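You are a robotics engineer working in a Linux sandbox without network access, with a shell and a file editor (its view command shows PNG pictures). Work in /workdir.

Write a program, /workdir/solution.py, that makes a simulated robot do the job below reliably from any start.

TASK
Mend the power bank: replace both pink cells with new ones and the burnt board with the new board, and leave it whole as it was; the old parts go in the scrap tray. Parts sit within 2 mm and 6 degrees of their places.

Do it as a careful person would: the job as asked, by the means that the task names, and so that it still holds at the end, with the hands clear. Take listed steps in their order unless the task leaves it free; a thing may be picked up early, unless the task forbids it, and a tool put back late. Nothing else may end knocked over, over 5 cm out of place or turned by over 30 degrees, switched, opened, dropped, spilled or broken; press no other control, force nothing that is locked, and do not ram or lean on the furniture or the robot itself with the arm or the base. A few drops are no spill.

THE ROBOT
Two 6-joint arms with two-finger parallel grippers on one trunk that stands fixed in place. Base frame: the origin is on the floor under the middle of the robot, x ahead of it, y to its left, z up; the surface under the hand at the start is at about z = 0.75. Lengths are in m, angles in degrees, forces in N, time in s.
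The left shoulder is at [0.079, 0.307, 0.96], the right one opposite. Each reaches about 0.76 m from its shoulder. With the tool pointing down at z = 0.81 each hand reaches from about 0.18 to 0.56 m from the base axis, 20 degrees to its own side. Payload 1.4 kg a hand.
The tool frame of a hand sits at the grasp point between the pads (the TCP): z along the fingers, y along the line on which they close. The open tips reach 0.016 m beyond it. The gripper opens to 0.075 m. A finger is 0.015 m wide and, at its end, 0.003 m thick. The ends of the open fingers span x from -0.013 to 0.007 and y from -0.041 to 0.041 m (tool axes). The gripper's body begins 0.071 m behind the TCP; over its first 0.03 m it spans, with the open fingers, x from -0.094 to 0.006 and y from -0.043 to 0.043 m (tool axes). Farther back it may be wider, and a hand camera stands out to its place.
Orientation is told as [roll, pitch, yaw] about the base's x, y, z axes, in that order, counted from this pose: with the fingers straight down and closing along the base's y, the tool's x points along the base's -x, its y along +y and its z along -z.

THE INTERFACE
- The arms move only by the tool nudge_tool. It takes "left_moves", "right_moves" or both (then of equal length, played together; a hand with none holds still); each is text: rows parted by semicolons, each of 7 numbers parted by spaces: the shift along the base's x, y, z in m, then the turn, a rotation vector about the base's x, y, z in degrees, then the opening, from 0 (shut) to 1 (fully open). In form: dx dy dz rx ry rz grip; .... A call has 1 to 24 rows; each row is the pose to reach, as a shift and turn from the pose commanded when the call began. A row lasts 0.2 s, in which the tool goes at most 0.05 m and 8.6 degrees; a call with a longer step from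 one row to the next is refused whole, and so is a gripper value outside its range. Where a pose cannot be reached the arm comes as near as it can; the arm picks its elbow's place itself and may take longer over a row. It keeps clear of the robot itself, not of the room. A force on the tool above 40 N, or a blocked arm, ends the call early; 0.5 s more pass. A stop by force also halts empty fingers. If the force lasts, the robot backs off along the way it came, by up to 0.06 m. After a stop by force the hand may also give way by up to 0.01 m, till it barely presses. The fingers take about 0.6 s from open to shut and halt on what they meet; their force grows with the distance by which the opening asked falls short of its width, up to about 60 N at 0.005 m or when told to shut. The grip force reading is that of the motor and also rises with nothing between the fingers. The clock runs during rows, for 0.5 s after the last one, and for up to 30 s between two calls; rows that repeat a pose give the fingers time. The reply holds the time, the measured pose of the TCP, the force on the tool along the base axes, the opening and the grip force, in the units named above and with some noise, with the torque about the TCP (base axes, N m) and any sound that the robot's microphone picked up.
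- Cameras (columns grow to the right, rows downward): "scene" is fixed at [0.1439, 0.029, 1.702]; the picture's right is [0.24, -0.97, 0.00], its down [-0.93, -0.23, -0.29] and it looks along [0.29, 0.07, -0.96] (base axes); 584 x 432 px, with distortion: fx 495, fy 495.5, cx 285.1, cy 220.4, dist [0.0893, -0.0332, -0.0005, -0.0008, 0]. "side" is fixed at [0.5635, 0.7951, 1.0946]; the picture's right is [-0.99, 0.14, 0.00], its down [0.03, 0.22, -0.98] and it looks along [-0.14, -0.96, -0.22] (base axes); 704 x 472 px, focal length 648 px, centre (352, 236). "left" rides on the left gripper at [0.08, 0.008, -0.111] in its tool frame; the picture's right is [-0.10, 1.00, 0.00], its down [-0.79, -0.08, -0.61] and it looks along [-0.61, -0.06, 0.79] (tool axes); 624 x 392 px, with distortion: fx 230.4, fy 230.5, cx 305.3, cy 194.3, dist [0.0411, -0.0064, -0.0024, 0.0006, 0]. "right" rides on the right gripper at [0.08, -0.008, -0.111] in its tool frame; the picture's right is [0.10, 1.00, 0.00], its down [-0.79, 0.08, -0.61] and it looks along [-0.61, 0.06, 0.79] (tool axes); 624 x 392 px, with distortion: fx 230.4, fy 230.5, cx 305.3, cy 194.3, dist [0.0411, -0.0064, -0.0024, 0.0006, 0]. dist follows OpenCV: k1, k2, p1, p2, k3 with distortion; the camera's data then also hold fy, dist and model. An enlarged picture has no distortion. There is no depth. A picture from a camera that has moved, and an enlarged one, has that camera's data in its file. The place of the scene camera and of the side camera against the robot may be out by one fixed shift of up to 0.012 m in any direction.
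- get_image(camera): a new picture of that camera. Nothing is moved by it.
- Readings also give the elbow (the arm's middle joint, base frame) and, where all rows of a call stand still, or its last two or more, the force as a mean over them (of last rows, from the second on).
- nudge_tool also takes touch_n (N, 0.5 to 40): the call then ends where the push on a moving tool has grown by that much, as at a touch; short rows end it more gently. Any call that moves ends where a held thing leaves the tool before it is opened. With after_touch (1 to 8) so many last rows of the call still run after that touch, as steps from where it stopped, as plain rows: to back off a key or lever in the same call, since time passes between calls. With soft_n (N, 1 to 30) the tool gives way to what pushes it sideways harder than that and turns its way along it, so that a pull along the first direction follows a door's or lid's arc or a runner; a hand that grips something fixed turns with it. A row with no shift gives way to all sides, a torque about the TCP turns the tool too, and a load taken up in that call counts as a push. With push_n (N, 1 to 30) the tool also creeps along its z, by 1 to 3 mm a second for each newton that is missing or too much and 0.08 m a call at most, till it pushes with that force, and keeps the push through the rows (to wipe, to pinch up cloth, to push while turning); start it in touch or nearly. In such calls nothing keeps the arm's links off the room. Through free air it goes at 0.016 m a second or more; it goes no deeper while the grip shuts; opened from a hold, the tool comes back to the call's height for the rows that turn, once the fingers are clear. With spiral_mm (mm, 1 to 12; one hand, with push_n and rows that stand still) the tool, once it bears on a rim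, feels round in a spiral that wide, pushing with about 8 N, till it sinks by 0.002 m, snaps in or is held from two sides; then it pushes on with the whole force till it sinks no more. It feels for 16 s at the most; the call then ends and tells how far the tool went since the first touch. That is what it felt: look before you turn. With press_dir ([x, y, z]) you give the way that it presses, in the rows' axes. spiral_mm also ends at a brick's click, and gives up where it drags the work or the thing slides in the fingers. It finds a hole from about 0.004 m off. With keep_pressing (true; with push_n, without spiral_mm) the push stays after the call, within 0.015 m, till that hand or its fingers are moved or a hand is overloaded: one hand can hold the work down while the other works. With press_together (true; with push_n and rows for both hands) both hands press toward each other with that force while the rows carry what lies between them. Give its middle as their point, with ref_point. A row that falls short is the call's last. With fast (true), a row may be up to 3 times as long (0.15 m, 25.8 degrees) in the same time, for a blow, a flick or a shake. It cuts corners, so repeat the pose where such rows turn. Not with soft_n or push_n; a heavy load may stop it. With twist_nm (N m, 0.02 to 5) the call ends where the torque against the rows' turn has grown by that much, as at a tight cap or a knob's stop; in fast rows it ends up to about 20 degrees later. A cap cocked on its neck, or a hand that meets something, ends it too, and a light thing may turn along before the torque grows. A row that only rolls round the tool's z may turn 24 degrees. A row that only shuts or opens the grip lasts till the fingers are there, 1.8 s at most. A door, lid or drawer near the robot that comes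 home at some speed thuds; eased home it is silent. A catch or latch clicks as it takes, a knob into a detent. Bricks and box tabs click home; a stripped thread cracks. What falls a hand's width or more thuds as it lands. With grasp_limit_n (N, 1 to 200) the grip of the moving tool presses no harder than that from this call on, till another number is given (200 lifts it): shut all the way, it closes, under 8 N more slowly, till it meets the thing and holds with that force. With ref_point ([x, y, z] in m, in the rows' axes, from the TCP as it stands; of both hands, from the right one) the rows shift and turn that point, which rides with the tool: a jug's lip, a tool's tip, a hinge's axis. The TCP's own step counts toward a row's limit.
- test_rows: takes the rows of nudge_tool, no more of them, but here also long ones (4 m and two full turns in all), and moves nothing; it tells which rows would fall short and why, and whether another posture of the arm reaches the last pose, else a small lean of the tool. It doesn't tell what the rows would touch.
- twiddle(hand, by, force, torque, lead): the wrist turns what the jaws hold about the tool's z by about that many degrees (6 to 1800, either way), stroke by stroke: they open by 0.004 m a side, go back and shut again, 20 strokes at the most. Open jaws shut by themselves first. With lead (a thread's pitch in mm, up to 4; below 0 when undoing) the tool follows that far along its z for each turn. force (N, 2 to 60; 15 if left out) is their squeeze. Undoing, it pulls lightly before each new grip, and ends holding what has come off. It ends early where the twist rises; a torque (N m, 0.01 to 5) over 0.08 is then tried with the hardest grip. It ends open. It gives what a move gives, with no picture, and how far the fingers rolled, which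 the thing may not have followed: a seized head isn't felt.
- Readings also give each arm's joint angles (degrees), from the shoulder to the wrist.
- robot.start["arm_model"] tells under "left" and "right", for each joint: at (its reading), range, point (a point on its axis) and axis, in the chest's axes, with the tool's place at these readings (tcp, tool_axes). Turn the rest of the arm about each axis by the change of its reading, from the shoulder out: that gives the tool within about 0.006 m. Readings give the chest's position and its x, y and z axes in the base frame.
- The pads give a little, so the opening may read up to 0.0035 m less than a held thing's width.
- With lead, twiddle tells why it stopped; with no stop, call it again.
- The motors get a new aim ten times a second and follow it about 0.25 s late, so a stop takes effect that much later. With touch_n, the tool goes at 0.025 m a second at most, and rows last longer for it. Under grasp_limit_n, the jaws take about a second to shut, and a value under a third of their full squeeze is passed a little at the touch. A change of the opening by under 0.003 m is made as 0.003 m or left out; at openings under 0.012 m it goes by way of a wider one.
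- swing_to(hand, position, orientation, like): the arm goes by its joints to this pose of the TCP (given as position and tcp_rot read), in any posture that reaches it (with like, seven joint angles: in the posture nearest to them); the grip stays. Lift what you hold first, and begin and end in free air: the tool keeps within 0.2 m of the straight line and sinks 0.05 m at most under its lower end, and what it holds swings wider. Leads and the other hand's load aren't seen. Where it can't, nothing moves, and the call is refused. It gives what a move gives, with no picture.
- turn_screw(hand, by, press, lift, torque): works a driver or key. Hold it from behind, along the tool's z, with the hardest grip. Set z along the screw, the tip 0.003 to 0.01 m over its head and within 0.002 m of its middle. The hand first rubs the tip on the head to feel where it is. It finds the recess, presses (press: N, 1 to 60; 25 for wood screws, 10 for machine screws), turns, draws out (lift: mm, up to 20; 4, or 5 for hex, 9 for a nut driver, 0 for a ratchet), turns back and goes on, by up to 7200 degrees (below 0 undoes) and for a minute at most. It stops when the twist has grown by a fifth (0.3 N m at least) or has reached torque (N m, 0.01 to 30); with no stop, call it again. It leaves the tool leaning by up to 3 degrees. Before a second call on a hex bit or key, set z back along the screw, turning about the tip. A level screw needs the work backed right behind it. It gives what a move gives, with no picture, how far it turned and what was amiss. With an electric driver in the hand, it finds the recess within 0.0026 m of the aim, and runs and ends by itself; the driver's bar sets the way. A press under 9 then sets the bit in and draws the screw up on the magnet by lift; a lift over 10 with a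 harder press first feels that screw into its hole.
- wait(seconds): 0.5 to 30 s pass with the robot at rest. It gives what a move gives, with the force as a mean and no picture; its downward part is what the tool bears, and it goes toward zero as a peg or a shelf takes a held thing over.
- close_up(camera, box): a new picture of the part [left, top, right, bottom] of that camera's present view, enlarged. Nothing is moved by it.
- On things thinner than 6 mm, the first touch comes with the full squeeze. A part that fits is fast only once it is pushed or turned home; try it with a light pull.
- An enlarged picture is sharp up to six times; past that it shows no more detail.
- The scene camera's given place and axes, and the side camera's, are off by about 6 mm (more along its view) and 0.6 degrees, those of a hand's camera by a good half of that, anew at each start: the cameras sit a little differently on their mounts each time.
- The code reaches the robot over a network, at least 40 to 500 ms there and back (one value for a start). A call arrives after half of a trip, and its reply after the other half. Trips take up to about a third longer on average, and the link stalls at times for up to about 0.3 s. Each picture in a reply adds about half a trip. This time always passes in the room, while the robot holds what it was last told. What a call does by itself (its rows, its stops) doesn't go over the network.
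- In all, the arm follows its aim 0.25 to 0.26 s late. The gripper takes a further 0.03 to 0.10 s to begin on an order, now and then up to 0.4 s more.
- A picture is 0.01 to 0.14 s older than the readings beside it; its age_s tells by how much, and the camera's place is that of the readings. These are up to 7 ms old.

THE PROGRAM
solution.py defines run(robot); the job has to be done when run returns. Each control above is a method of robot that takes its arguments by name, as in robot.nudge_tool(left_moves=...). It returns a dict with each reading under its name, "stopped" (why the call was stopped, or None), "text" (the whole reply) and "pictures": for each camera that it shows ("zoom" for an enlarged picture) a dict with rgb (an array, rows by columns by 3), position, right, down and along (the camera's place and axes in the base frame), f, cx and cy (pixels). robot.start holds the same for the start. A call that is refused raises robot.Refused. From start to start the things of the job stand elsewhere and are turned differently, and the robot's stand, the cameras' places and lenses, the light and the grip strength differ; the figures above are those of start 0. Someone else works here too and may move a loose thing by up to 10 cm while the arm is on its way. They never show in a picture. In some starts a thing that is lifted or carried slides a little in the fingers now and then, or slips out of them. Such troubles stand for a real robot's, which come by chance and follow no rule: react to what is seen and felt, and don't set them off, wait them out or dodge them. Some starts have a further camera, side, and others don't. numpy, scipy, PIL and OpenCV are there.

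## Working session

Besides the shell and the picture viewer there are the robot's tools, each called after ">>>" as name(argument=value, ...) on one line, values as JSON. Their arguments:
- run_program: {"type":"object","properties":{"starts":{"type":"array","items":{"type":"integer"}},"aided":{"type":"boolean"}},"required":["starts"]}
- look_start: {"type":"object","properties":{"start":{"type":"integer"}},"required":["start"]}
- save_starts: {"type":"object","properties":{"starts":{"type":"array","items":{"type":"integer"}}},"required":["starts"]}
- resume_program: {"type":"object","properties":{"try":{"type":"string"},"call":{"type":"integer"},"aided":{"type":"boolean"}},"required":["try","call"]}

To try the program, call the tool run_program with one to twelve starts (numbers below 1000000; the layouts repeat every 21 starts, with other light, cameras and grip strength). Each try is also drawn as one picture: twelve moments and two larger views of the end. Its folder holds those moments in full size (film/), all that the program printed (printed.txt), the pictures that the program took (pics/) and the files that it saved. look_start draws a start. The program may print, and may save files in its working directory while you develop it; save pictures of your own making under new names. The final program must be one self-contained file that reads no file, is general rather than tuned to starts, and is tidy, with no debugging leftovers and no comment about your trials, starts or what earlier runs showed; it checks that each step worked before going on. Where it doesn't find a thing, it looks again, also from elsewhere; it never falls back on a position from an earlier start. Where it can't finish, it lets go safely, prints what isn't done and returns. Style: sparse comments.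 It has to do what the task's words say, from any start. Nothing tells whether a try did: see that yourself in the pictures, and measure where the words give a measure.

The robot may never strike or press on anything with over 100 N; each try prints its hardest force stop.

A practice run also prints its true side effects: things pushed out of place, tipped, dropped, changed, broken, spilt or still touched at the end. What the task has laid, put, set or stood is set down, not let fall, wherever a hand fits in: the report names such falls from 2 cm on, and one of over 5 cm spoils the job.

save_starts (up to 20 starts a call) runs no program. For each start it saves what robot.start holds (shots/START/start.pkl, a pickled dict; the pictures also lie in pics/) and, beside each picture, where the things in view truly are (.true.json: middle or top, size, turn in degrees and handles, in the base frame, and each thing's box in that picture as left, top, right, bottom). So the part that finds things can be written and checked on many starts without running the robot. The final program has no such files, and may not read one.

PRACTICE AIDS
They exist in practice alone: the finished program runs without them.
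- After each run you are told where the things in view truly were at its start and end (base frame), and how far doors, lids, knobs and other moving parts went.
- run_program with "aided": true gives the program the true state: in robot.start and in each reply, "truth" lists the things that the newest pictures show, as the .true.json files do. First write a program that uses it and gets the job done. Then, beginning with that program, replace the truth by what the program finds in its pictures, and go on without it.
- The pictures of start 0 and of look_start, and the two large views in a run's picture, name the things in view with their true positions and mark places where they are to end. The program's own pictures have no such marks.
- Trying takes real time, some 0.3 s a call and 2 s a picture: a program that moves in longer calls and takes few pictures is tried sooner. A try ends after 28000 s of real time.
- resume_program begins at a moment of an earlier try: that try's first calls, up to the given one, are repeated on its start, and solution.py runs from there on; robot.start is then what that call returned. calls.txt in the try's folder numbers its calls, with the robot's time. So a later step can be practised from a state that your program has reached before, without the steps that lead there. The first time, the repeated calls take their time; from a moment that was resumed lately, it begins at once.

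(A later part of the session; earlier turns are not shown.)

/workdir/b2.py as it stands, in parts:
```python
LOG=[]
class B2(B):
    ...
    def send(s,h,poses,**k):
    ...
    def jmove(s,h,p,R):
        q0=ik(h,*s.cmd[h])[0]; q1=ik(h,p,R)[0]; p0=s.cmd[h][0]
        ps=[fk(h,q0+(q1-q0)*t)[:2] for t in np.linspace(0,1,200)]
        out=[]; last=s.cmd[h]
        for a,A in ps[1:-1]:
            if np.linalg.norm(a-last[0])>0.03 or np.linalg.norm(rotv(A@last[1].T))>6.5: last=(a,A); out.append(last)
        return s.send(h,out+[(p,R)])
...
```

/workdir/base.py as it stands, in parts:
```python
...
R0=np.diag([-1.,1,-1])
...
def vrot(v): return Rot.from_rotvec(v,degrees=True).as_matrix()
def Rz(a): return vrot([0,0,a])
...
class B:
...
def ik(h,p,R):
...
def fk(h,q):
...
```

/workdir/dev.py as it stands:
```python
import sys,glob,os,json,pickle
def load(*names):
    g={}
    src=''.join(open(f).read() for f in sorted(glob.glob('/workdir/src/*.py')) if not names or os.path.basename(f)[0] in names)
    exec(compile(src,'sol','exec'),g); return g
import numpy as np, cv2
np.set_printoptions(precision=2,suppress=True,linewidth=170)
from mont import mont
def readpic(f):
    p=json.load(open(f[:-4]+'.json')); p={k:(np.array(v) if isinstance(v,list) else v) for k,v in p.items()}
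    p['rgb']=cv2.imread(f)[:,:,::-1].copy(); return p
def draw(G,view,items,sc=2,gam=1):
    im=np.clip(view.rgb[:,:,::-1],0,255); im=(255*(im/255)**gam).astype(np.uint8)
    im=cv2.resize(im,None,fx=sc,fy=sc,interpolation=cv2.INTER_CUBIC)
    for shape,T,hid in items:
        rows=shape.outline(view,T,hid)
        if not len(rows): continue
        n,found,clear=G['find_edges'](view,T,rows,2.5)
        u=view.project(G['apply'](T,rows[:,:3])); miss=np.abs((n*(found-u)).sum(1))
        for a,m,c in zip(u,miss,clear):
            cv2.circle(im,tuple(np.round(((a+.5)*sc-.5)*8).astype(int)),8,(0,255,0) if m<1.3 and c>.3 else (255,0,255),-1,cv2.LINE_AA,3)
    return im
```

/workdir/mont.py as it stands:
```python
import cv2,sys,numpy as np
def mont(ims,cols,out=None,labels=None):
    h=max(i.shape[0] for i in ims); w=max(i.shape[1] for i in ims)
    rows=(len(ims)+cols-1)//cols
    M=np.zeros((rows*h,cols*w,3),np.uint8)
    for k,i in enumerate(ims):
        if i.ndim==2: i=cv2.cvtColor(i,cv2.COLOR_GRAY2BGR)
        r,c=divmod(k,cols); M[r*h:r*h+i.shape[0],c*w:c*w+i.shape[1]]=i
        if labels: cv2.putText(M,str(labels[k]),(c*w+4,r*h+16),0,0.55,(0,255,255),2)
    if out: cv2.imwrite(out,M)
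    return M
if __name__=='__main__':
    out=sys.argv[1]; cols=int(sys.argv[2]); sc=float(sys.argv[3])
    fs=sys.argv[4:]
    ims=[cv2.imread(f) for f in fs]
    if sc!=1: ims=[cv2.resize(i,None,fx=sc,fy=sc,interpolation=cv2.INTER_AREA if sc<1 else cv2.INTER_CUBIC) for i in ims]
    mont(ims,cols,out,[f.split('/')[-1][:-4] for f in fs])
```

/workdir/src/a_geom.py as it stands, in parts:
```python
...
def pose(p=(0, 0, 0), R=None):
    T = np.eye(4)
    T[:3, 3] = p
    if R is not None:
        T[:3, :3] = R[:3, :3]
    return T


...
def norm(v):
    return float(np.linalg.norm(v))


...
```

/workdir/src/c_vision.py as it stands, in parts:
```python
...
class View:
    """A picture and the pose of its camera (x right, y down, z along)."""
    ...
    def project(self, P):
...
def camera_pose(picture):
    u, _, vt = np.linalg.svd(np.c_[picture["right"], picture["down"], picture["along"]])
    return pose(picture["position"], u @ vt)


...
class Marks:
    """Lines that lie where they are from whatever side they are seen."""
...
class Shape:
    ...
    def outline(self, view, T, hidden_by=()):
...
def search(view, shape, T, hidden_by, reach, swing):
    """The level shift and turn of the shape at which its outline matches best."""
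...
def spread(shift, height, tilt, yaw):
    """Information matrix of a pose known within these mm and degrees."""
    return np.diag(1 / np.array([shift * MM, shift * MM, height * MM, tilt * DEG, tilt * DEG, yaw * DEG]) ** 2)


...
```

>>> run_program(starts=[2,9,11,18], aided=true)

```text
start 2: the program ran to its end; ended at 29 s after 26 calls; force stops 0; side effects: none; picture: runs/013_start2/film.png
truly, at the start (base frame, m): power bank case middle [0.376, -0.005, 0.763], turned -123.0 degrees; new board middle [0.374, 0.157, 0.766], turned -112.0 degrees; new green cell middle [0.463, 0.18, 0.759], turned -121.0 degrees; new green cell middle [0.494, 0.058, 0.759], turned -37.0 degrees; white power bank lid middle [0.384, 0.006, 0.768], turned -123.0 degrees; burnt board middle [0.404, 0.037, 0.763], turned -123.0 degrees; scrap tray top [0.355, -0.165, 0.754], turned -90.0 degrees; red scrap tray middle [0.355, -0.165, 0.765], turned -90.0 degrees; white spares tray middle [0.377, 0.198, 0.756], turned -112.0 degrees; large water bottle middle [0.588, -0.321, 0.907], turned -50.0 degrees; blue bottle cap middle [0.588, -0.321, 1.061], turned -50.0 degrees; warmer switch middle [0.537, 0.114, 0.783], slid to -0.0 (shut 0.0, open 0.016); screen warmer middle [0.62, 0.18, 0.785], turned -90.0 degrees
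truly, at the end (base frame, m): power bank case middle [0.376, -0.005, 0.763], turned -123.0 degrees; new board middle [0.374, 0.157, 0.766], turned -112.0 degrees; new green cell middle [0.463, 0.18, 0.759], turned -121.0 degrees; new green cell middle [0.494, 0.058, 0.759], turned -37.0 degrees; white power bank lid middle [0.384, 0.006, 0.768], turned -123.0 degrees; burnt board middle [0.404, 0.037, 0.763], turned -123.0 degrees; scrap tray top [0.355, -0.165, 0.754], turned -90.0 degrees; red scrap tray middle [0.355, -0.165, 0.765], turned -90.0 degrees; white spares tray middle [0.377, 0.198, 0.756], turned -112.0 degrees; warmer switch middle [0.537, 0.114, 0.783], slid to -0.0 (shut 0.0, open 0.016); large water bottle middle [0.588, -0.321, 0.907], turned -50.0 degrees; blue bottle cap middle [0.588, -0.321, 1.061], turned -50.0 degrees; blue opening pick middle [0.539, 0.335, 0.75], turned -81.0 degrees; screen warmer middle [0.62, 0.18, 0.785], turned -90.0 degrees; blue opening pick middle [0.579, 0.336, 0.75], turned -100.0 degrees; clear beaker middle [0.545, 0.455, 0.853], turned -90.0 degrees
truly, parts that move: warmer switch slides from 0 (shut) to 16 (open) mm: -0 at the start, -0 to -0 on the way, -0 at the end

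start 9: the program ran to its end; ended at 21 s after 26 calls; force stops 0; side effects: none; picture: runs/013_start9/film.png
truly, at the start (base frame, m): power bank case middle [0.412, -0.057, 0.763], turned -92.0 degrees; new board middle [0.439, 0.094, 0.766], turned -70.0 degrees; new green cell middle [0.559, -0.13, 0.759], turned 34.0 degrees; new green cell middle [0.282, 0.107, 0.759], turned -116.0 degrees; white power bank lid middle [0.412, -0.043, 0.768], turned -92.0 degrees; burnt board middle [0.413, -0.006, 0.763], turned -92.0 degrees; scrap tray top [0.405, -0.215, 0.754], turned -90.0 degrees; red scrap tray middle [0.405, -0.215, 0.765], turned -90.0 degrees; white spares tray middle [0.414, 0.128, 0.756], turned -70.0 degrees; large water bottle middle [0.638, -0.371, 0.907], turned -50.0 degrees; blue bottle cap middle [0.638, -0.371, 1.061], turned -50.0 degrees; warmer switch middle [0.587, 0.064, 0.783], slid to -0.0 (shut 0.0, open 0.016)
truly, at the end (base frame, m): power bank case middle [0.412, -0.057, 0.763], turned -92.0 degrees; new board middle [0.439, 0.094, 0.766], turned -70.0 degrees; new green cell middle [0.559, -0.13, 0.759], turned 34.0 degrees; new green cell middle [0.282, 0.107, 0.759], turned -116.0 degrees; white power bank lid middle [0.412, -0.043, 0.768], turned -92.0 degrees; burnt board middle [0.413, -0.006, 0.763], turned -92.0 degrees; scrap tray top [0.405, -0.215, 0.754], turned -90.0 degrees; red scrap tray middle [0.405, -0.215, 0.765], turned -90.0 degrees; white spares tray middle [0.414, 0.128, 0.756], turned -70.0 degrees; warmer switch middle [0.587, 0.064, 0.783], slid to -0.0 (shut 0.0, open 0.016); blue opening pick middle [0.589, 0.285, 0.75], turned -81.0 degrees; large water bottle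 middle [0.638, -0.371, 0.907], turned -50.0 degrees; clear beaker middle [0.595, 0.405, 0.853], turned -90.0 degrees; screen warmer middle [0.67, 0.13, 0.785], turned -90.0 degrees; blue bottle cap middle [0.638, -0.371, 1.061], turned -50.0 degrees; blue opening pick middle [0.629, 0.286, 0.75], turned -100.0 degrees
truly, parts that move: warmer switch slides from 0 (shut) to 16 (open) mm: -0 at the start, -0 to -0 on the way, -0 at the end

start 11: the program ran to its end; ended at 24 s after 26 calls; force stops 0; side effects: none; picture: runs/013_start11/film.png
truly, at the start (base frame, m): power bank case middle [0.329, -0.01, 0.763], turned -128.0 degrees; new board middle [0.38, 0.169, 0.766], turned -79.0 degrees; new green cell middle [0.416, 0.331, 0.759], turned 14.0 degrees; new green cell middle [0.498, 0.155, 0.759], turned 67.0 degrees; white power bank lid middle [0.338, 0.001, 0.768], turned -128.0 degrees; burnt board middle [0.361, 0.03, 0.763], turned -128.0 degrees; scrap tray top [0.507, -0.031, 0.754], turned -107.0 degrees; white spares tray middle [0.36, 0.206, 0.756], turned -79.0 degrees; warmer switch middle [0.537, 0.164, 0.783], slid to -0.0 (shut 0.0, open 0.016); red scrap tray middle [0.507, -0.031, 0.765], turned -107.0 degrees; blue bottle cap middle [0.588, -0.271, 1.061], turned -50.0 degrees; screen warmer middle [0.62, 0.23, 0.785], turned -90.0 degrees; large water bottle middle [0.588, -0.271, 0.907], turned -50.0 degrees; blue opening pick middle [0.539, 0.385, 0.75], turned -81.0 degrees; blue opening pick middle [0.579, 0.386, 0.75], turned -100.0 degrees
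truly, at the end (base frame, m): power bank case middle [0.329, -0.01, 0.763], turned -128.0 degrees; new board middle [0.38, 0.169, 0.766], turned -79.0 degrees; new green cell middle [0.416, 0.331, 0.759], turned 14.0 degrees; new green cell middle [0.498, 0.155, 0.759], turned 67.0 degrees; white power bank lid middle [0.338, 0.001, 0.768], turned -128.0 degrees; burnt board middle [0.361, 0.03, 0.763], turned -128.0 degrees; scrap tray top [0.507, -0.031, 0.754], turned -107.0 degrees; white spares tray middle [0.36, 0.206, 0.756], turned -79.0 degrees; warmer switch middle [0.537, 0.164, 0.783], slid to -0.0 (shut 0.0, open 0.016); large water bottle middle [0.588, -0.271, 0.907], turned -50.0 degrees; red scrap tray middle [0.507, -0.031, 0.765], turned -107.0 degrees; blue bottle cap middle [0.588, -0.271, 1.061], turned -50.0 degrees; screen warmer middle [0.62, 0.23, 0.785], turned -90.0 degrees; blue opening pick middle [0.539, 0.385, 0.75], turned -81.0 degrees; blue opening pick middle [0.579, 0.386, 0.75], turned -100.0 degrees; clear beaker middle [0.545, 0.505, 0.853], turned -90.0 degrees
truly, parts that move: warmer switch slides from 0 (shut) to 16 (open) mm: -0 at the start, -0 to -0 on the way, -0 at the end

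start 18: the program ran to its end; ended at 24 s after 26 calls; force stops 0; side effects: none; picture: runs/013_start18/film.png
truly, at the start (base frame, m): power bank case middle [0.378, 0.004, 0.763], turned -54.0 degrees; new board middle [0.367, 0.125, 0.766], turned -90.0 degrees; new green cell middle [0.464, 0.232, 0.759], turned -93.0 degrees; new green cell middle [0.276, 0.294, 0.759], turned -132.0 degrees; white power bank lid middle [0.37, 0.016, 0.768], turned -54.0 degrees; burnt board middle [0.348, 0.046, 0.763], turned -54.0 degrees; scrap tray top [0.355, -0.165, 0.754], turned -90.0 degrees; white spares tray middle [0.355, 0.165, 0.756], turned -90.0 degrees; red scrap tray middle [0.355, -0.165, 0.765], turned -90.0 degrees; warmer switch middle [0.537, 0.114, 0.783], slid to -0.0 (shut 0.0, open 0.016); blue bottle cap middle [0.588, -0.321, 1.061], turned -50.0 degrees; large water bottle middle [0.588, -0.321, 0.907], turned -50.0 degrees; screen warmer middle [0.62, 0.18, 0.785], turned -90.0 degrees; blue opening pick middle [0.539, 0.335, 0.75], turned -81.0 degrees; blue opening pick middle [0.579, 0.336, 0.75], turned -100.0 degrees; clear beaker middle [0.545, 0.455, 0.853], turned -90.0 degrees
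truly, at the end (base frame, m): power bank case middle [0.378, 0.004, 0.763], turned -54.0 degrees; new board middle [0.367, 0.125, 0.766], turned -90.0 degrees; new green cell middle [0.464, 0.232, 0.759], turned -93.0 degrees; new green cell middle [0.276, 0.294, 0.759], turned -132.0 degrees; white power bank lid middle [0.37, 0.016, 0.768], turned -54.0 degrees; burnt board middle [0.348, 0.046, 0.763], turned -54.0 degrees; scrap tray top [0.355, -0.165, 0.754], turned -90.0 degrees; red scrap tray middle [0.355, -0.165, 0.765], turned -90.0 degrees; white spares tray middle [0.355, 0.165, 0.756], turned -90.0 degrees; warmer switch middle [0.537, 0.114, 0.783], slid to -0.0 (shut 0.0, open 0.016); large water bottle middle [0.588, -0.321, 0.907], turned -50.0 degrees; blue bottle cap middle [0.588, -0.321, 1.061], turned -50.0 degrees; screen warmer middle [0.62, 0.18, 0.785], turned -90.0 degrees; blue opening pick middle [0.539, 0.335, 0.75], turned -81.0 degrees; blue opening pick middle [0.579, 0.336, 0.75], turned -100.0 degrees; clear beaker middle [0.545, 0.455, 0.853], turned -90.0 degrees
truly, parts that move: warmer switch slides from 0 (shut) to 16 (open) mm: -0 at the start, -0 to -0 on the way, -0 at the end
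```

```bash
cd /workdir && cat > t5.py <<'EOF'
from dev import *
ims=[]
for s,h in ((2,'left'),(18,'right')):
    L=pickle.load(open(f'runs/013_start{s}/log.pkl','rb'))
    for hh,g,_,z,z2,rd in L:
        if hh==h and g in(1,.33,0):
            im=(255*(z['rgb'][:,:,::-1]/255)**.55).astype(np.uint8); ims.append(im); print(im.shape,z['f'],z['cx'],z['cy'],rd[h+'_gripper_width'])
            if g==0: ims.append((255*(z2['rgb'][:,:,::-1]/255)**.55).astype(np.uint8))
mont(ims,4,'v/a.png')
EOF
python3 t5.py
```

```text
(388, 624, 3) 474.4 312.8 192.1 0.0751
(388, 624, 3) 474.4 312.8 192.1 0.0249
(388, 624, 3) 474.4 312.8 192.1 0.0
(388, 624, 3) 474.4 312.8 192.1 0.075
(388, 624, 3) 474.4 312.8 192.1 0.0251
(388, 624, 3) 474.4 312.8 192.1 0.0
```

View /workdir/v/a.png

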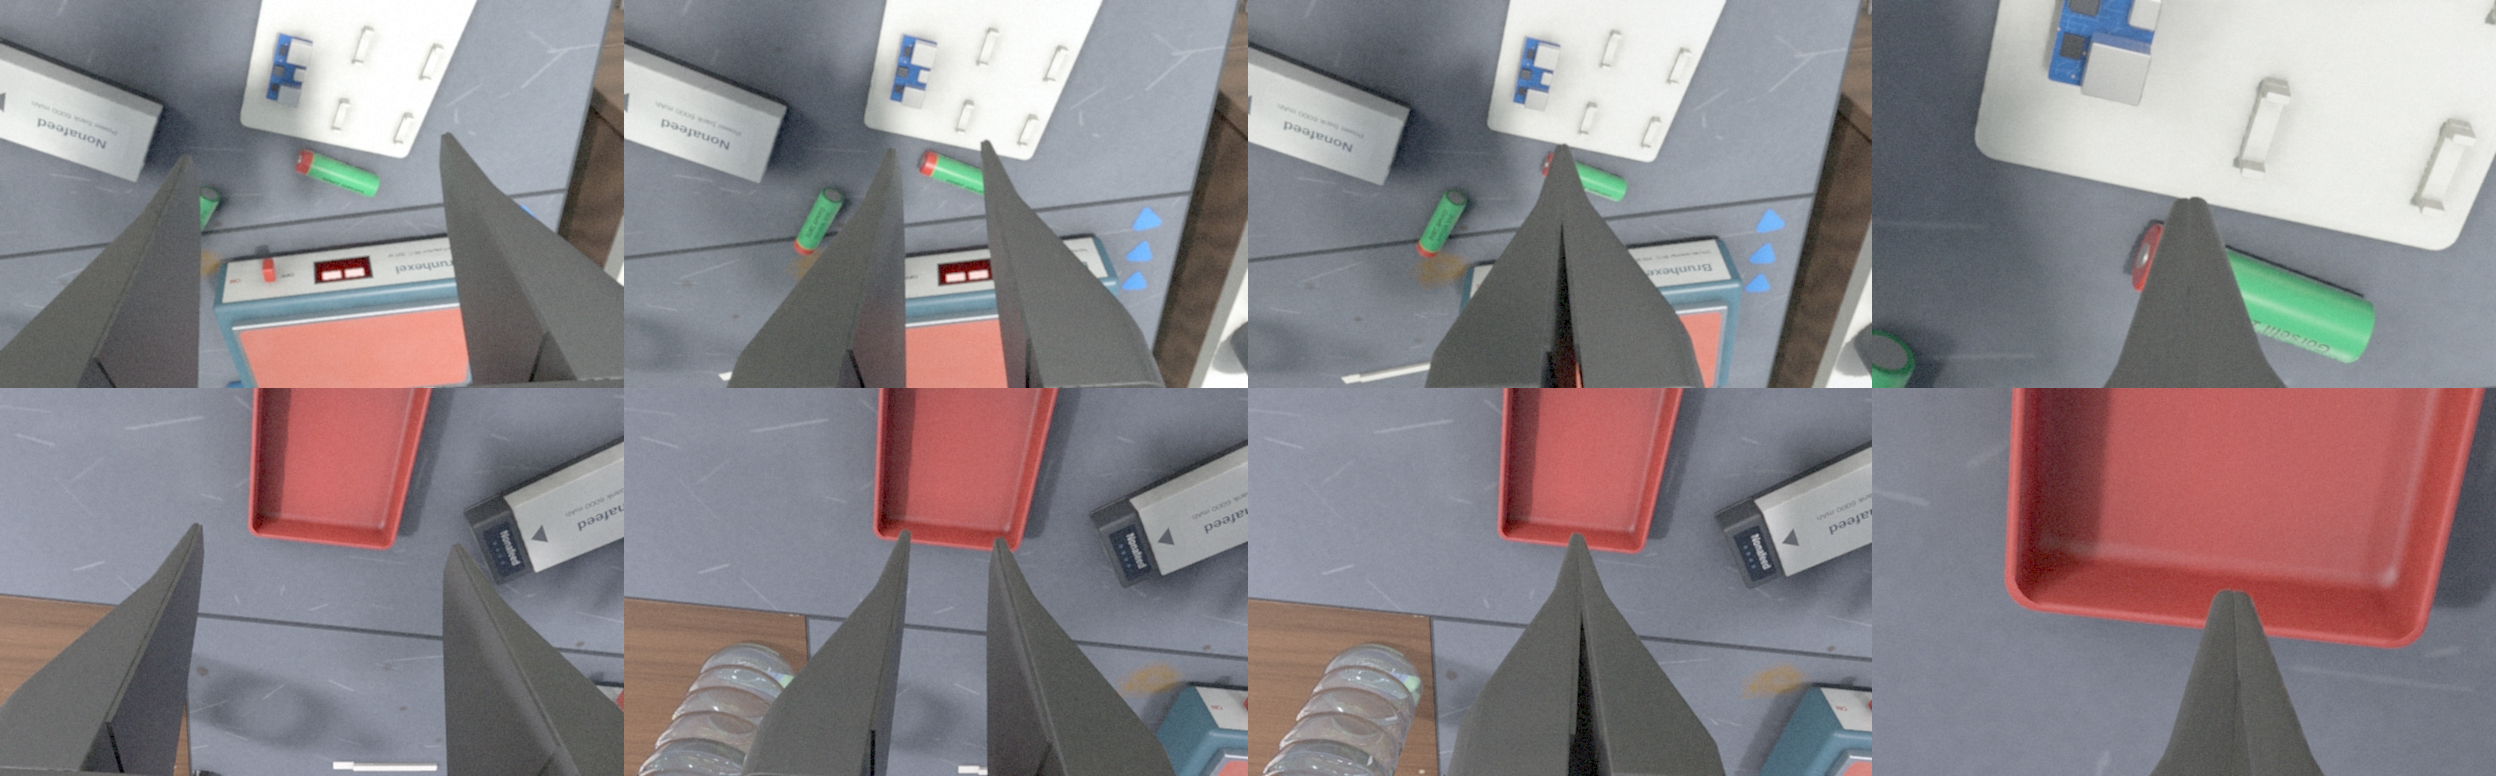

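```bash
cd /workdir && cat > t5.py <<'EOF'
from dev import *
G=load('a','c'); globals().update(G)
from scipy.optimize import least_squares
# finger model: polylines in tool frame at knots z, finger at +y (y measured from pad face)
ZK=np.array([16,13,10,5,0,-4,-8,-14,-22,-30,-38.])
data=[]
for s in (2,9,11,18):
    for hh,g,(p,R),z,z2,rd in pickle.load(open(f'runs/013_start{s}/log.pkl','rb')):
        data.append((s,hh,rd[hh+'_gripper_width'],inv(pose(p,R))@camera_pose(z),z))
# mask by colour: fingers are where picture differs from background
ims=[];CUR=[]
for i in range(0,len(data),4):
    D=data[i:i+4]; I=np.array([cv2.GaussianBlur(d[4]['rgb'].astype(np.float32),(0,0),.8) for d in D])
    Tc=D[0][3]; v=View(D[0][4],Tc)
    # epipolar scan: planes through camera containing tool y
    eye=Tc[:3,3]; out=[]
    for zz in np.r_[np.arange(22,-40,-1.)]:
        ys=np.arange(-75,75,.1)
        P=np.c_[np.zeros(len(ys)),ys,np.full(len(ys),zz)]*MM
        u=v.project(P)
        rows=[]
        for im in I:
            rows.append(cv2.remap(im,u[None].astype(np.float32),None,cv2.INTER_LINEAR)[0])
        out.append(rows)
    out=np.array(out).transpose(1,0,2,3)
    if i in(0,28):
        for o in out: ims.append(cv2.resize((255*(o[:,:,::-1]/255)**.55).astype(np.uint8),(1200,62*8),interpolation=cv2.INTER_LINEAR))
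mont(ims[:4],2,'v/a.png')
EOF
python3 t5.py
```

```text
(no output)
```

View /workdir/v/a.png

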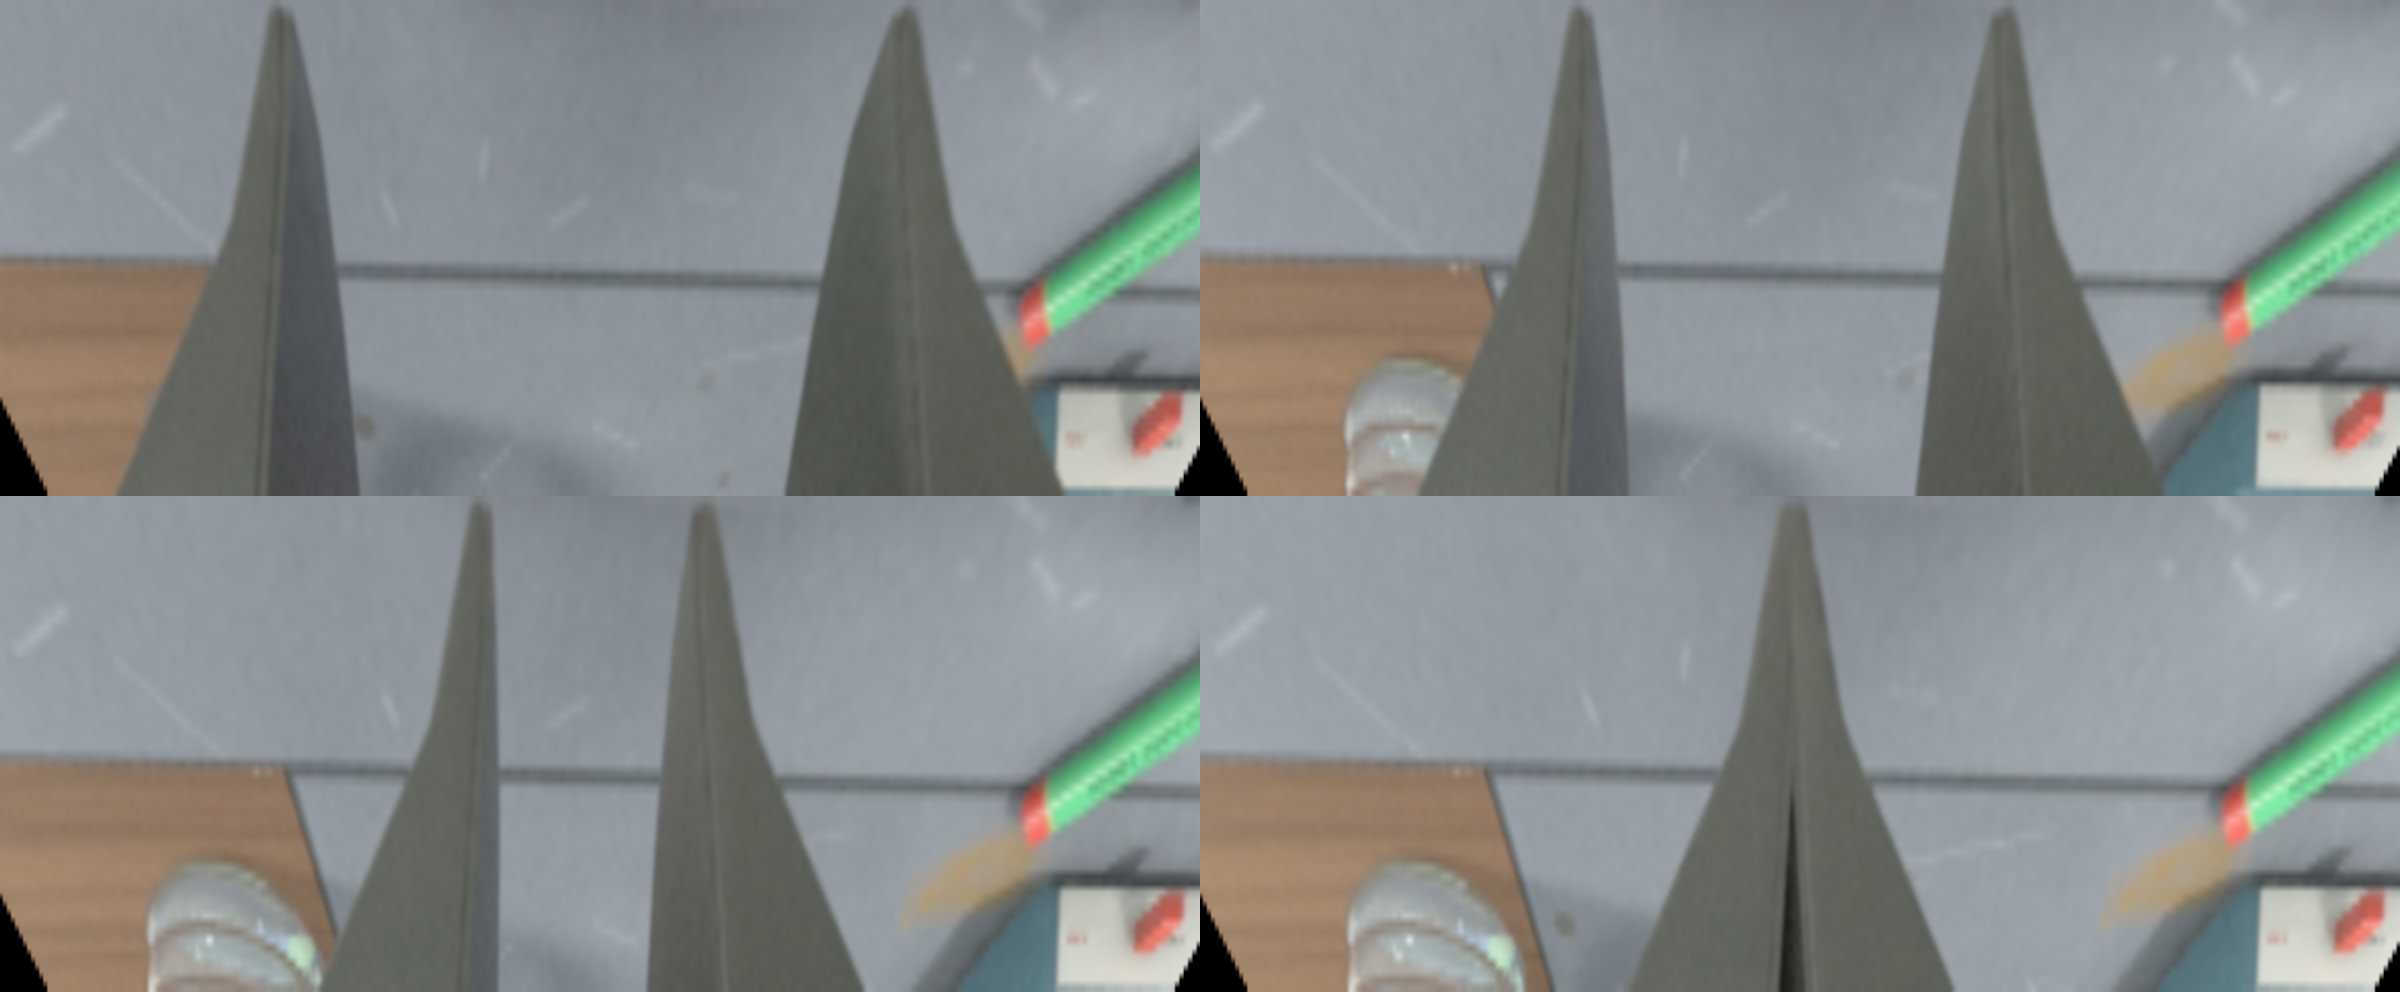

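```bash
cd /workdir && cat >> dev.py <<'EOF'
def bundle(G,make,x0,sig,obs,poses,priors,widths=(6,4,2.5,2.5),verbose=True):
    """make(x,k)->Shape for obs k; obs=[(view,pose index,hidden)]; poses refined too."""
    ed=G['edge']; counts={}; state={'i':0,'k':0}
    def edge2(a,b,out,colour,step=2.0,weight=1.0):
        L=np.linalg.norm(np.array(a,float)-b); key=(state['k'],state['i']); state['i']+=1
        n=counts.setdefault(key,max(1,int(L/step)))
        return ed(a,b,out,colour,L/(n+.5),weight)
    def mk(x,k):
        state['i']=0; state['k']=k; G['edge']=edge2
        try: return make(x,k)
        finally: G['edge']=ed
    x=np.array(x0,float); x0=x.copy(); sig=np.array(sig,float)*np.ones(len(x)); poses=list(poses); P0=list(poses); n=len(x)
    ap,inv=G['apply'],G['inv']
    for w in widths:
        N=n+6*len(poses); H=np.zeros((N,N)); g=np.zeros(N); tot=[]
        for k,(v,j,hid) in enumerate(obs):
            T=poses[j]; sh=mk(x,k); eye=ap(inv(T),v.eye)
            allr=lambda s:np.vstack([r for p in s.parts for r in p.rows(eye)])
            A=allr(sh); rows=sh.outline(v,T,hid)
            if len(rows)<5: continue
            idx=[np.argmin(np.abs(A[:,:9]-r[:9]).sum(1)) for r in rows]
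            nn,found,clear=G['find_edges'](v,T,rows,w)
            u=v.project(ap(T,rows[:,:3])); miss=(nn*(found-u)).sum(1)
            J=np.zeros((len(rows),N))
            for i in range(n):
                xx=x.copy(); xx[i]+=1e-3; B=allr(mk(xx,k))
                if len(B)==len(A): J[:,i]=(nn*(v.project(ap(T,B[idx,:3]))-u)).sum(1)/1e-3
            J[:,n+6*j:n+6*j+6]=np.einsum('ni,nij->nj',nn,G['pixel_motion'](v,T,rows))
            W=clear/(1+(miss/(w*.45))**2)**2
            H+=(J*W[:,None]).T@J; g+=J.T@(W*miss); tot+=list(miss[clear>.3])
        H[:n,:n]+=np.diag(1/sig**2); g[:n]+=(x0-x)/sig**2
        for j in range(len(poses)):
            s=slice(n+6*j,n+6*j+6); H[s,s]+=priors[j]; g[s]+=priors[j]@G['gap'](P0[j],poses[j])
        d=np.linalg.solve(H,g); x+=d[:n]; poses=[G['nudged'](T,d[n+6*j:n+6*j+6]) for j,T in enumerate(poses)]
        if verbose: print('w',w,'median miss %.2f'%np.median(np.abs(tot)),len(tot))
    return x,np.sqrt(np.diag(np.linalg.inv(H)))[:n],poses
EOF
cat > t5.py <<'EOF'
from dev import *
G=load('a','c'); globals().update(G)
obs=[];W=[];poses=[]
for s in (2,9,11,18):
    for hh,g,(p,R),z,z2,rd in pickle.load(open(f'runs/013_start{s}/log.pkl','rb')):
        if g==1: poses.append(np.eye(4))
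        Tc=inv(pose(p,R))@camera_pose(z)
        obs.append((View(z,Tc),len(poses)-1,())); W.append(rd[hh+'_gripper_width']*500)
        if g==0: obs.append((View(z2,inv(pose(p,R))@camera_pose(z2)),len(poses)-1,())); W.append(0)
DARK=(-1/3,)*3
def make(x,k):
    L=[];w=W[k]; F=x[:9].reshape(3,3); Bk=np.c_[x[9:15:2],np.zeros(3),x[10:15:2]]; Bk[:,1]=[0,x[15],x[16]]
    for s in(1,-1):
        f=(F+[0,w,0])*[1,s,1]; b=(Bk+[0,w,0])*[1,s,1]
        for i in(0,1):
            L.append(G['edge'](f[i],f[i+1],(0,s,0),DARK,1.5))
            if w>20: L.append(G['edge'](b[i],b[i+1],(0,-s,0),DARK,1.5))
        L.append(G['edge']((x[17],s*(w+.1),x[18]),(x[17],s*(w+1.6),x[18]),(.7,0,.7),DARK,.4,3))
    return Shape([Marks(*L)],[])
x0=[2,1.7,16, 0,6.4,-11, -3,19,-42, -4,16, -13,4, -35,-20, 0,0, 2,16.3]
sig=[3,3,.01, 5,5,5, 5,5,.01, 3,.01, 5,5, 5,.01, 1,1, 3,3]
pri=[spread(3,3,.35,.35)]*8
for j in range(8):
    k=5*j+3; poses[j]=search(obs[k][0],make(np.array(x0,float),k),poses[j],(),.008,0)
x,sd,poses=bundle(G,make,x0,sig,obs,poses,pri,widths=(20,14,14,10,7,5,4,4,2.5,2.5,2.5))
print(x,sd); 
for T in poses: print(gap(T,np.eye(4))*[1e3,1e3,1e3,57,57,57])
mont([draw(G,obs[k][0],[(make(x,k),poses[obs[k][1]],())],1,.55) for k in(0,2,4,35,36,39)],3,'v/a.png')
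EOF
python3 t5.py
```

```text
w 20 median miss 4.58 3977
w 14 median miss 1.11 4007
w 14 median miss 0.70 3939
w 10 median miss 0.61 3935
w 7 median miss 0.55 3921
w 5 median miss 0.50 3887
w 4 median miss 0.48 3885
w 4 median miss 0.47 3889
w 2.5 median miss 0.45 3830
w 2.5 median miss 0.45 3847
w 2.5 median miss 0.43 3847
[  2.88   0.91  16.     3.71   6.37 -16.27   3.99  17.01 -42.    -7.33  16.   -17.1    4.47 -39.86 -20.    -0.46   0.98   1.66  13.73] [0.87 0.15 0.01 0.86 0.03 0.86 0.87 0.36 0.01 1.28 0.01 1.01 1.08 1.25 0.01 0.08 0.12 1.33 1.87]
[-0.89 -1.34  7.17 -0.34  0.2  -0.59]
[ 4.26  1.45 -4.21  0.09 -0.31 -0.02]
[ 0.84 -0.95  4.46 -0.01 -0.21 -0.1 ]
[ 4.12 -0.41 -0.19  0.01 -0.2   0.37]
[ 5.41  0.38  3.23 -0.22  0.41 -0.41]
[ 1.4  -2.14  3.34  0.28  0.1   0.49]
[ 3.59  3.43 -4.78 -0.41 -0.19 -0.77]
[ 9.16 -0.28 -2.26  0.43  0.21  0.7 ]
```

View /workdir/v/a.png

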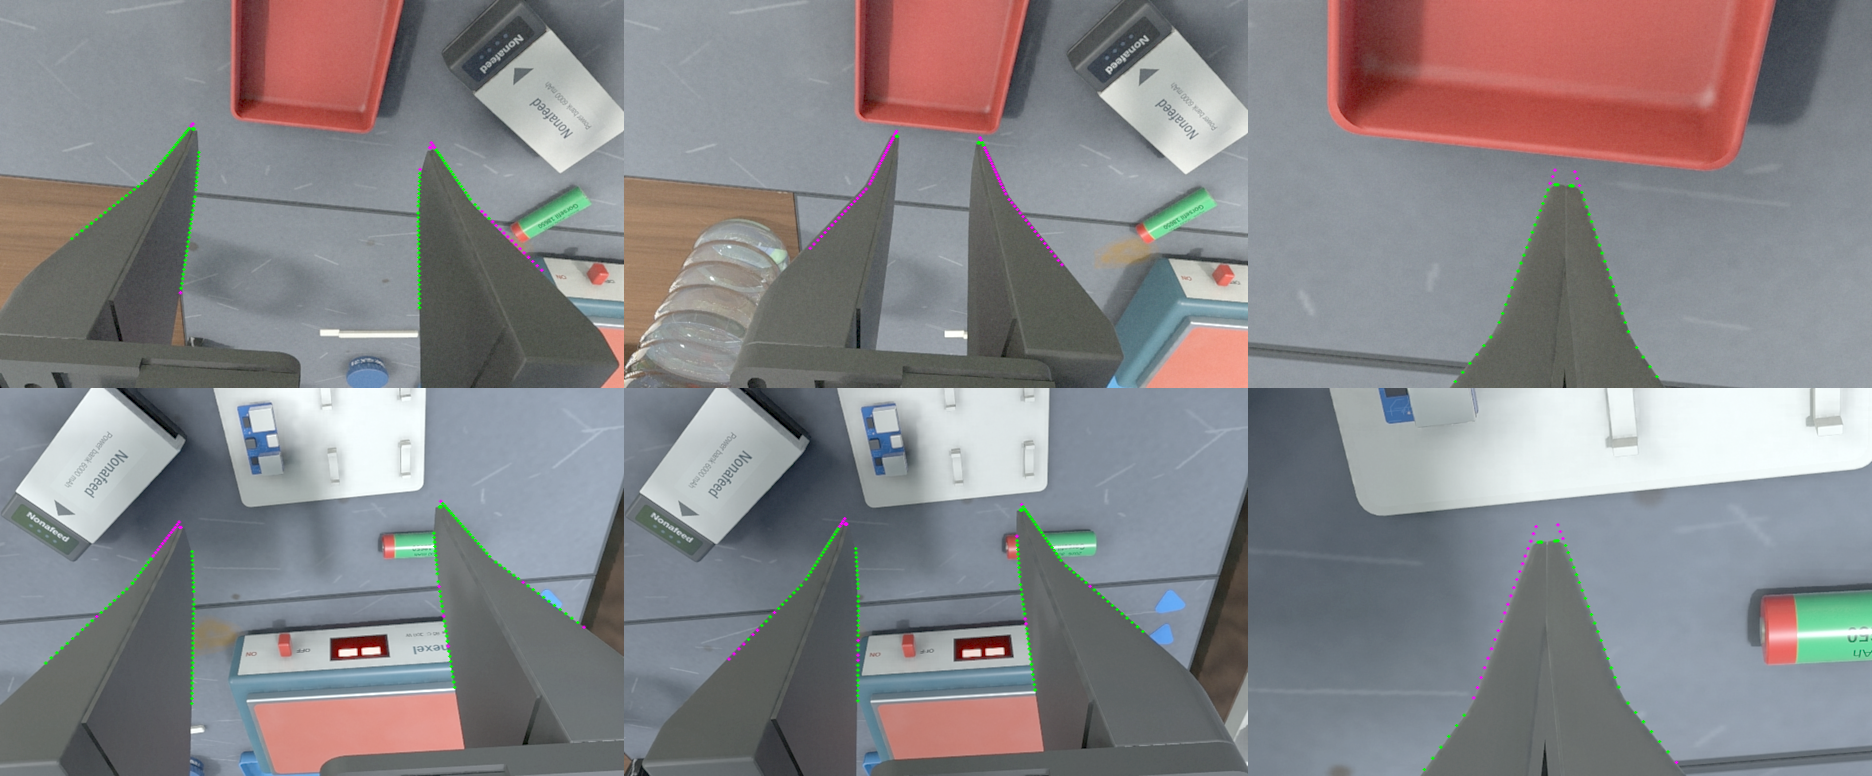

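```bash
cd /workdir && cat > t5.py <<'EOF'
from dev import *
G=load('a','c'); globals().update(G)
obs=[];W=[];poses=[];GI=[]
for s in (2,9,11,18):
    for hh,g,(p,R),z,z2,rd in pickle.load(open(f'runs/013_start{s}/log.pkl','rb')):
        if g==1: poses.append(np.eye(4))
        Tc=inv(pose(p,R))@camera_pose(z); gi=[1,.66,.33,0].index(g)
        obs.append((View(z,Tc),len(poses)-1,())); W.append(rd[hh+'_gripper_width']*500); GI.append(gi)
        if g==0: obs.append((View(z2,inv(pose(p,R))@camera_pose(z2)),len(poses)-1,())); W.append(0); GI.append(3)
DARK=(-1/3,)*3
def make(x,k):
    L=[];w=W[k]+x[17+GI[k]]; F=x[:9].reshape(3,3); Bk=np.c_[x[9:15:2],np.zeros(3),x[10:15:2]]; Bk[:,1]=[0,x[15],x[16]]
    for s in(1,-1):
        f=(F+[0,w,0])*[1,s,1]; b=(Bk+[0,w,0])*[1,s,1]
        for i in(0,1):
            L.append(G['edge'](f[i],f[i+1],(0,s,0),DARK,1.5))
            if w>20: L.append(G['edge'](b[i],b[i+1],(0,-s,0),DARK,1.5))
        L.append(G['edge']((x[0],s*(w+.0),x[2]),(x[0],s*(w+1.5),x[2]),(.7,0,.7),DARK,.4,3))
    return Shape([Marks(*L)],[])
x0=[4,1.4,16, 6,6.4,-14, 6,17,-40, -3,16, -14,6, -37,-18, 0,0, 0,0,0,0]
sig=[9,3,.01, 9,5,9, 9,5,.01, 9,.01, 9,9, 9,.01, .01,.01, .01,2,.01,2]
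pri=[spread(3,3,.35,.35)]*8
for j in range(8):
    k=5*j+3; poses[j]=search(obs[k][0],make(np.array(x0,float),k),poses[j],(),.008,0)
P=[np.eye(4)]*8
x,sd,poses=bundle(G,make,x0,sig,obs,poses,pri,widths=(20,14,14,10,7,5,4,4,2.5,2.5,2.5),verbose=False)
print(x,sd); 
D=np.array([gap(T,np.eye(4))*[1e3,1e3,1e3,57,57,57] for T in poses]); print(D,D.mean(0))
mont([draw(G,obs[k][0],[(make(x,k),poses[obs[k][1]],())],1,.55) for k in(0,2,4,35,36,39)],3,'v/a.png')
EOF
python3 t5.py
```

```text
[  4.1    2.67  16.     4.57   7.57 -12.12   4.96  18.95 -40.    -6.14  16.   -19.06   1.58 -31.25 -18.     0.     0.01  -0.     0.02   0.01  -1.01] [1.02 0.03 0.01 1.02 0.04 0.18 1.03 0.1  0.01 1.06 0.01 1.27 1.12 1.04 0.01 0.01 0.01 0.01 0.02 0.01 0.03]
[[-4.14 -1.15  6.23 -0.32  0.23 -0.28]
 [ 1.06  1.27 -5.34 -0.14 -0.31 -0.25]
 [-2.35 -0.83  3.4   0.14 -0.19  0.05]
 [ 0.88 -0.65 -1.13 -0.18 -0.18  0.06]
 [ 2.24  0.63  2.22  0.02  0.47 -0.08]
 [-1.85 -2.41  2.3   0.01  0.2   0.13]
 [ 0.39  3.73 -5.79 -0.14 -0.15 -0.41]
 [ 6.   -0.42 -3.41  0.14 -0.09  0.48]] [ 0.28  0.02 -0.19 -0.06 -0.   -0.04]
```

View /workdir/v/a.png

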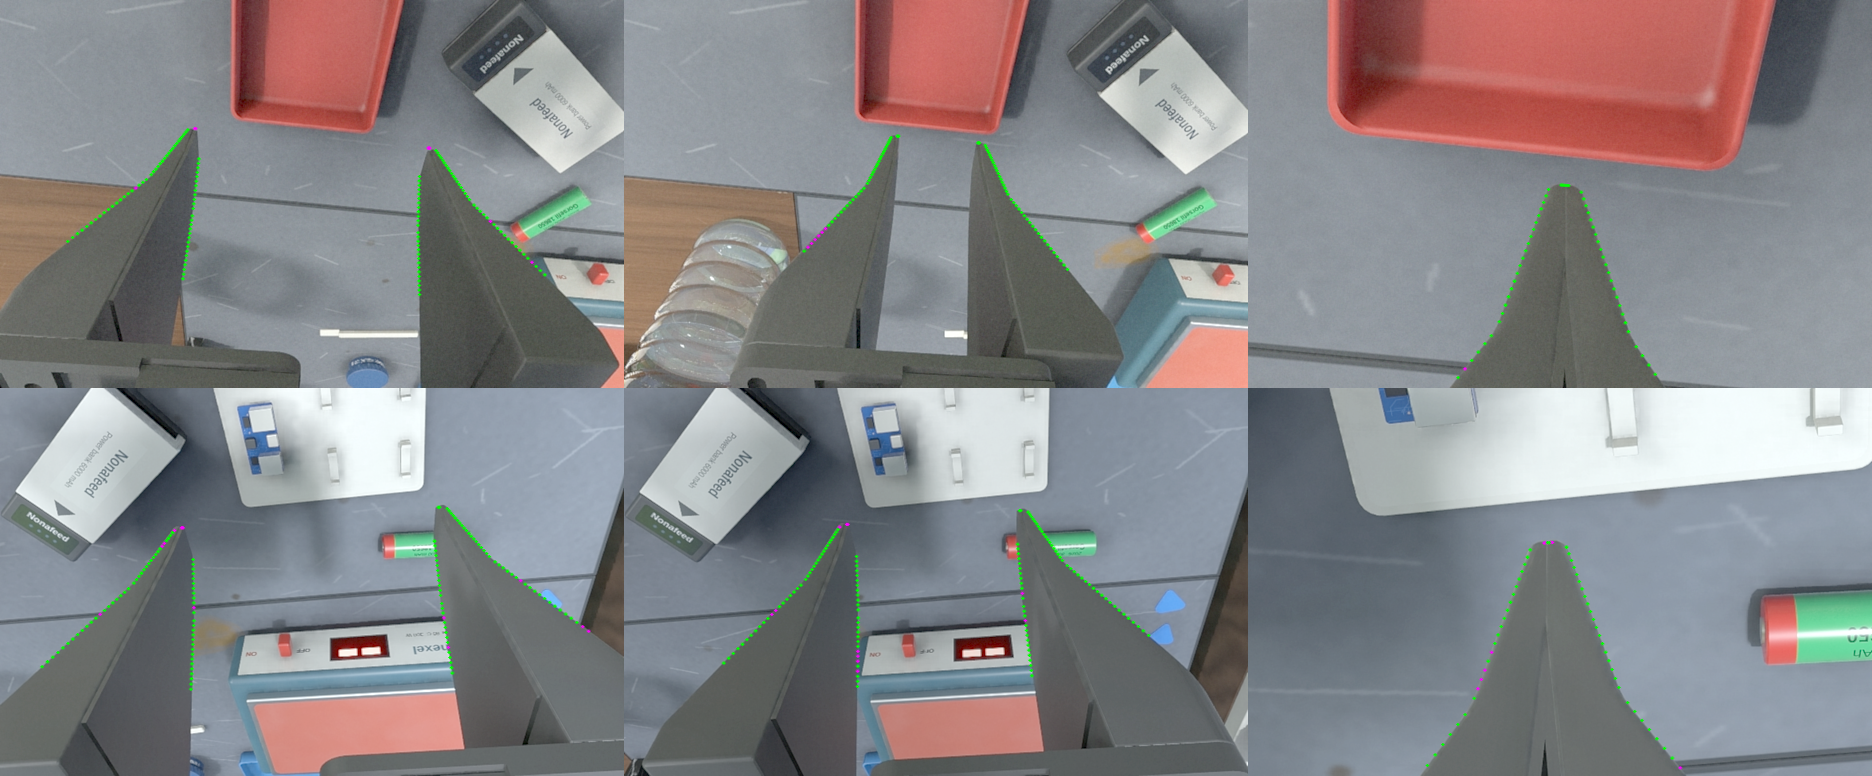

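```bash
cd /workdir
cat > e.py <<'EOF'
def run(robot):
    b=B2(robot)
    for h,sg in (('left',1),):
      for p,R in (([.40,0,.85],Rz(-90)@vrot([0,-20,0])@R0),([.33,.2,.85],R0)):
        p=np.array(p); b.jmove(h,p,R); q0=ik(h,p,R)[0]
        amp=np.array([1,1,1,2,2,2.])
        seq=list(np.arange(0,16))+list(np.arange(15,-16,-1))+list(np.arange(-15,1))+[8,-8,4,-4,15,-15,0]
        rec=[]
        for k in seq:
            q=q0+amp*k*.08
            b.send(h,[fk(h,q)[:2]]*2)
            rec.append(np.r_[q-q0,ik(h,*b.pose(h))[0]-q0])
        LOG.append(np.array(rec))
    pickle.dump(LOG,open('log.pkl','wb'))
EOF
cat base.py b2.py e.py > solution.py
```

```text
(no output)
```

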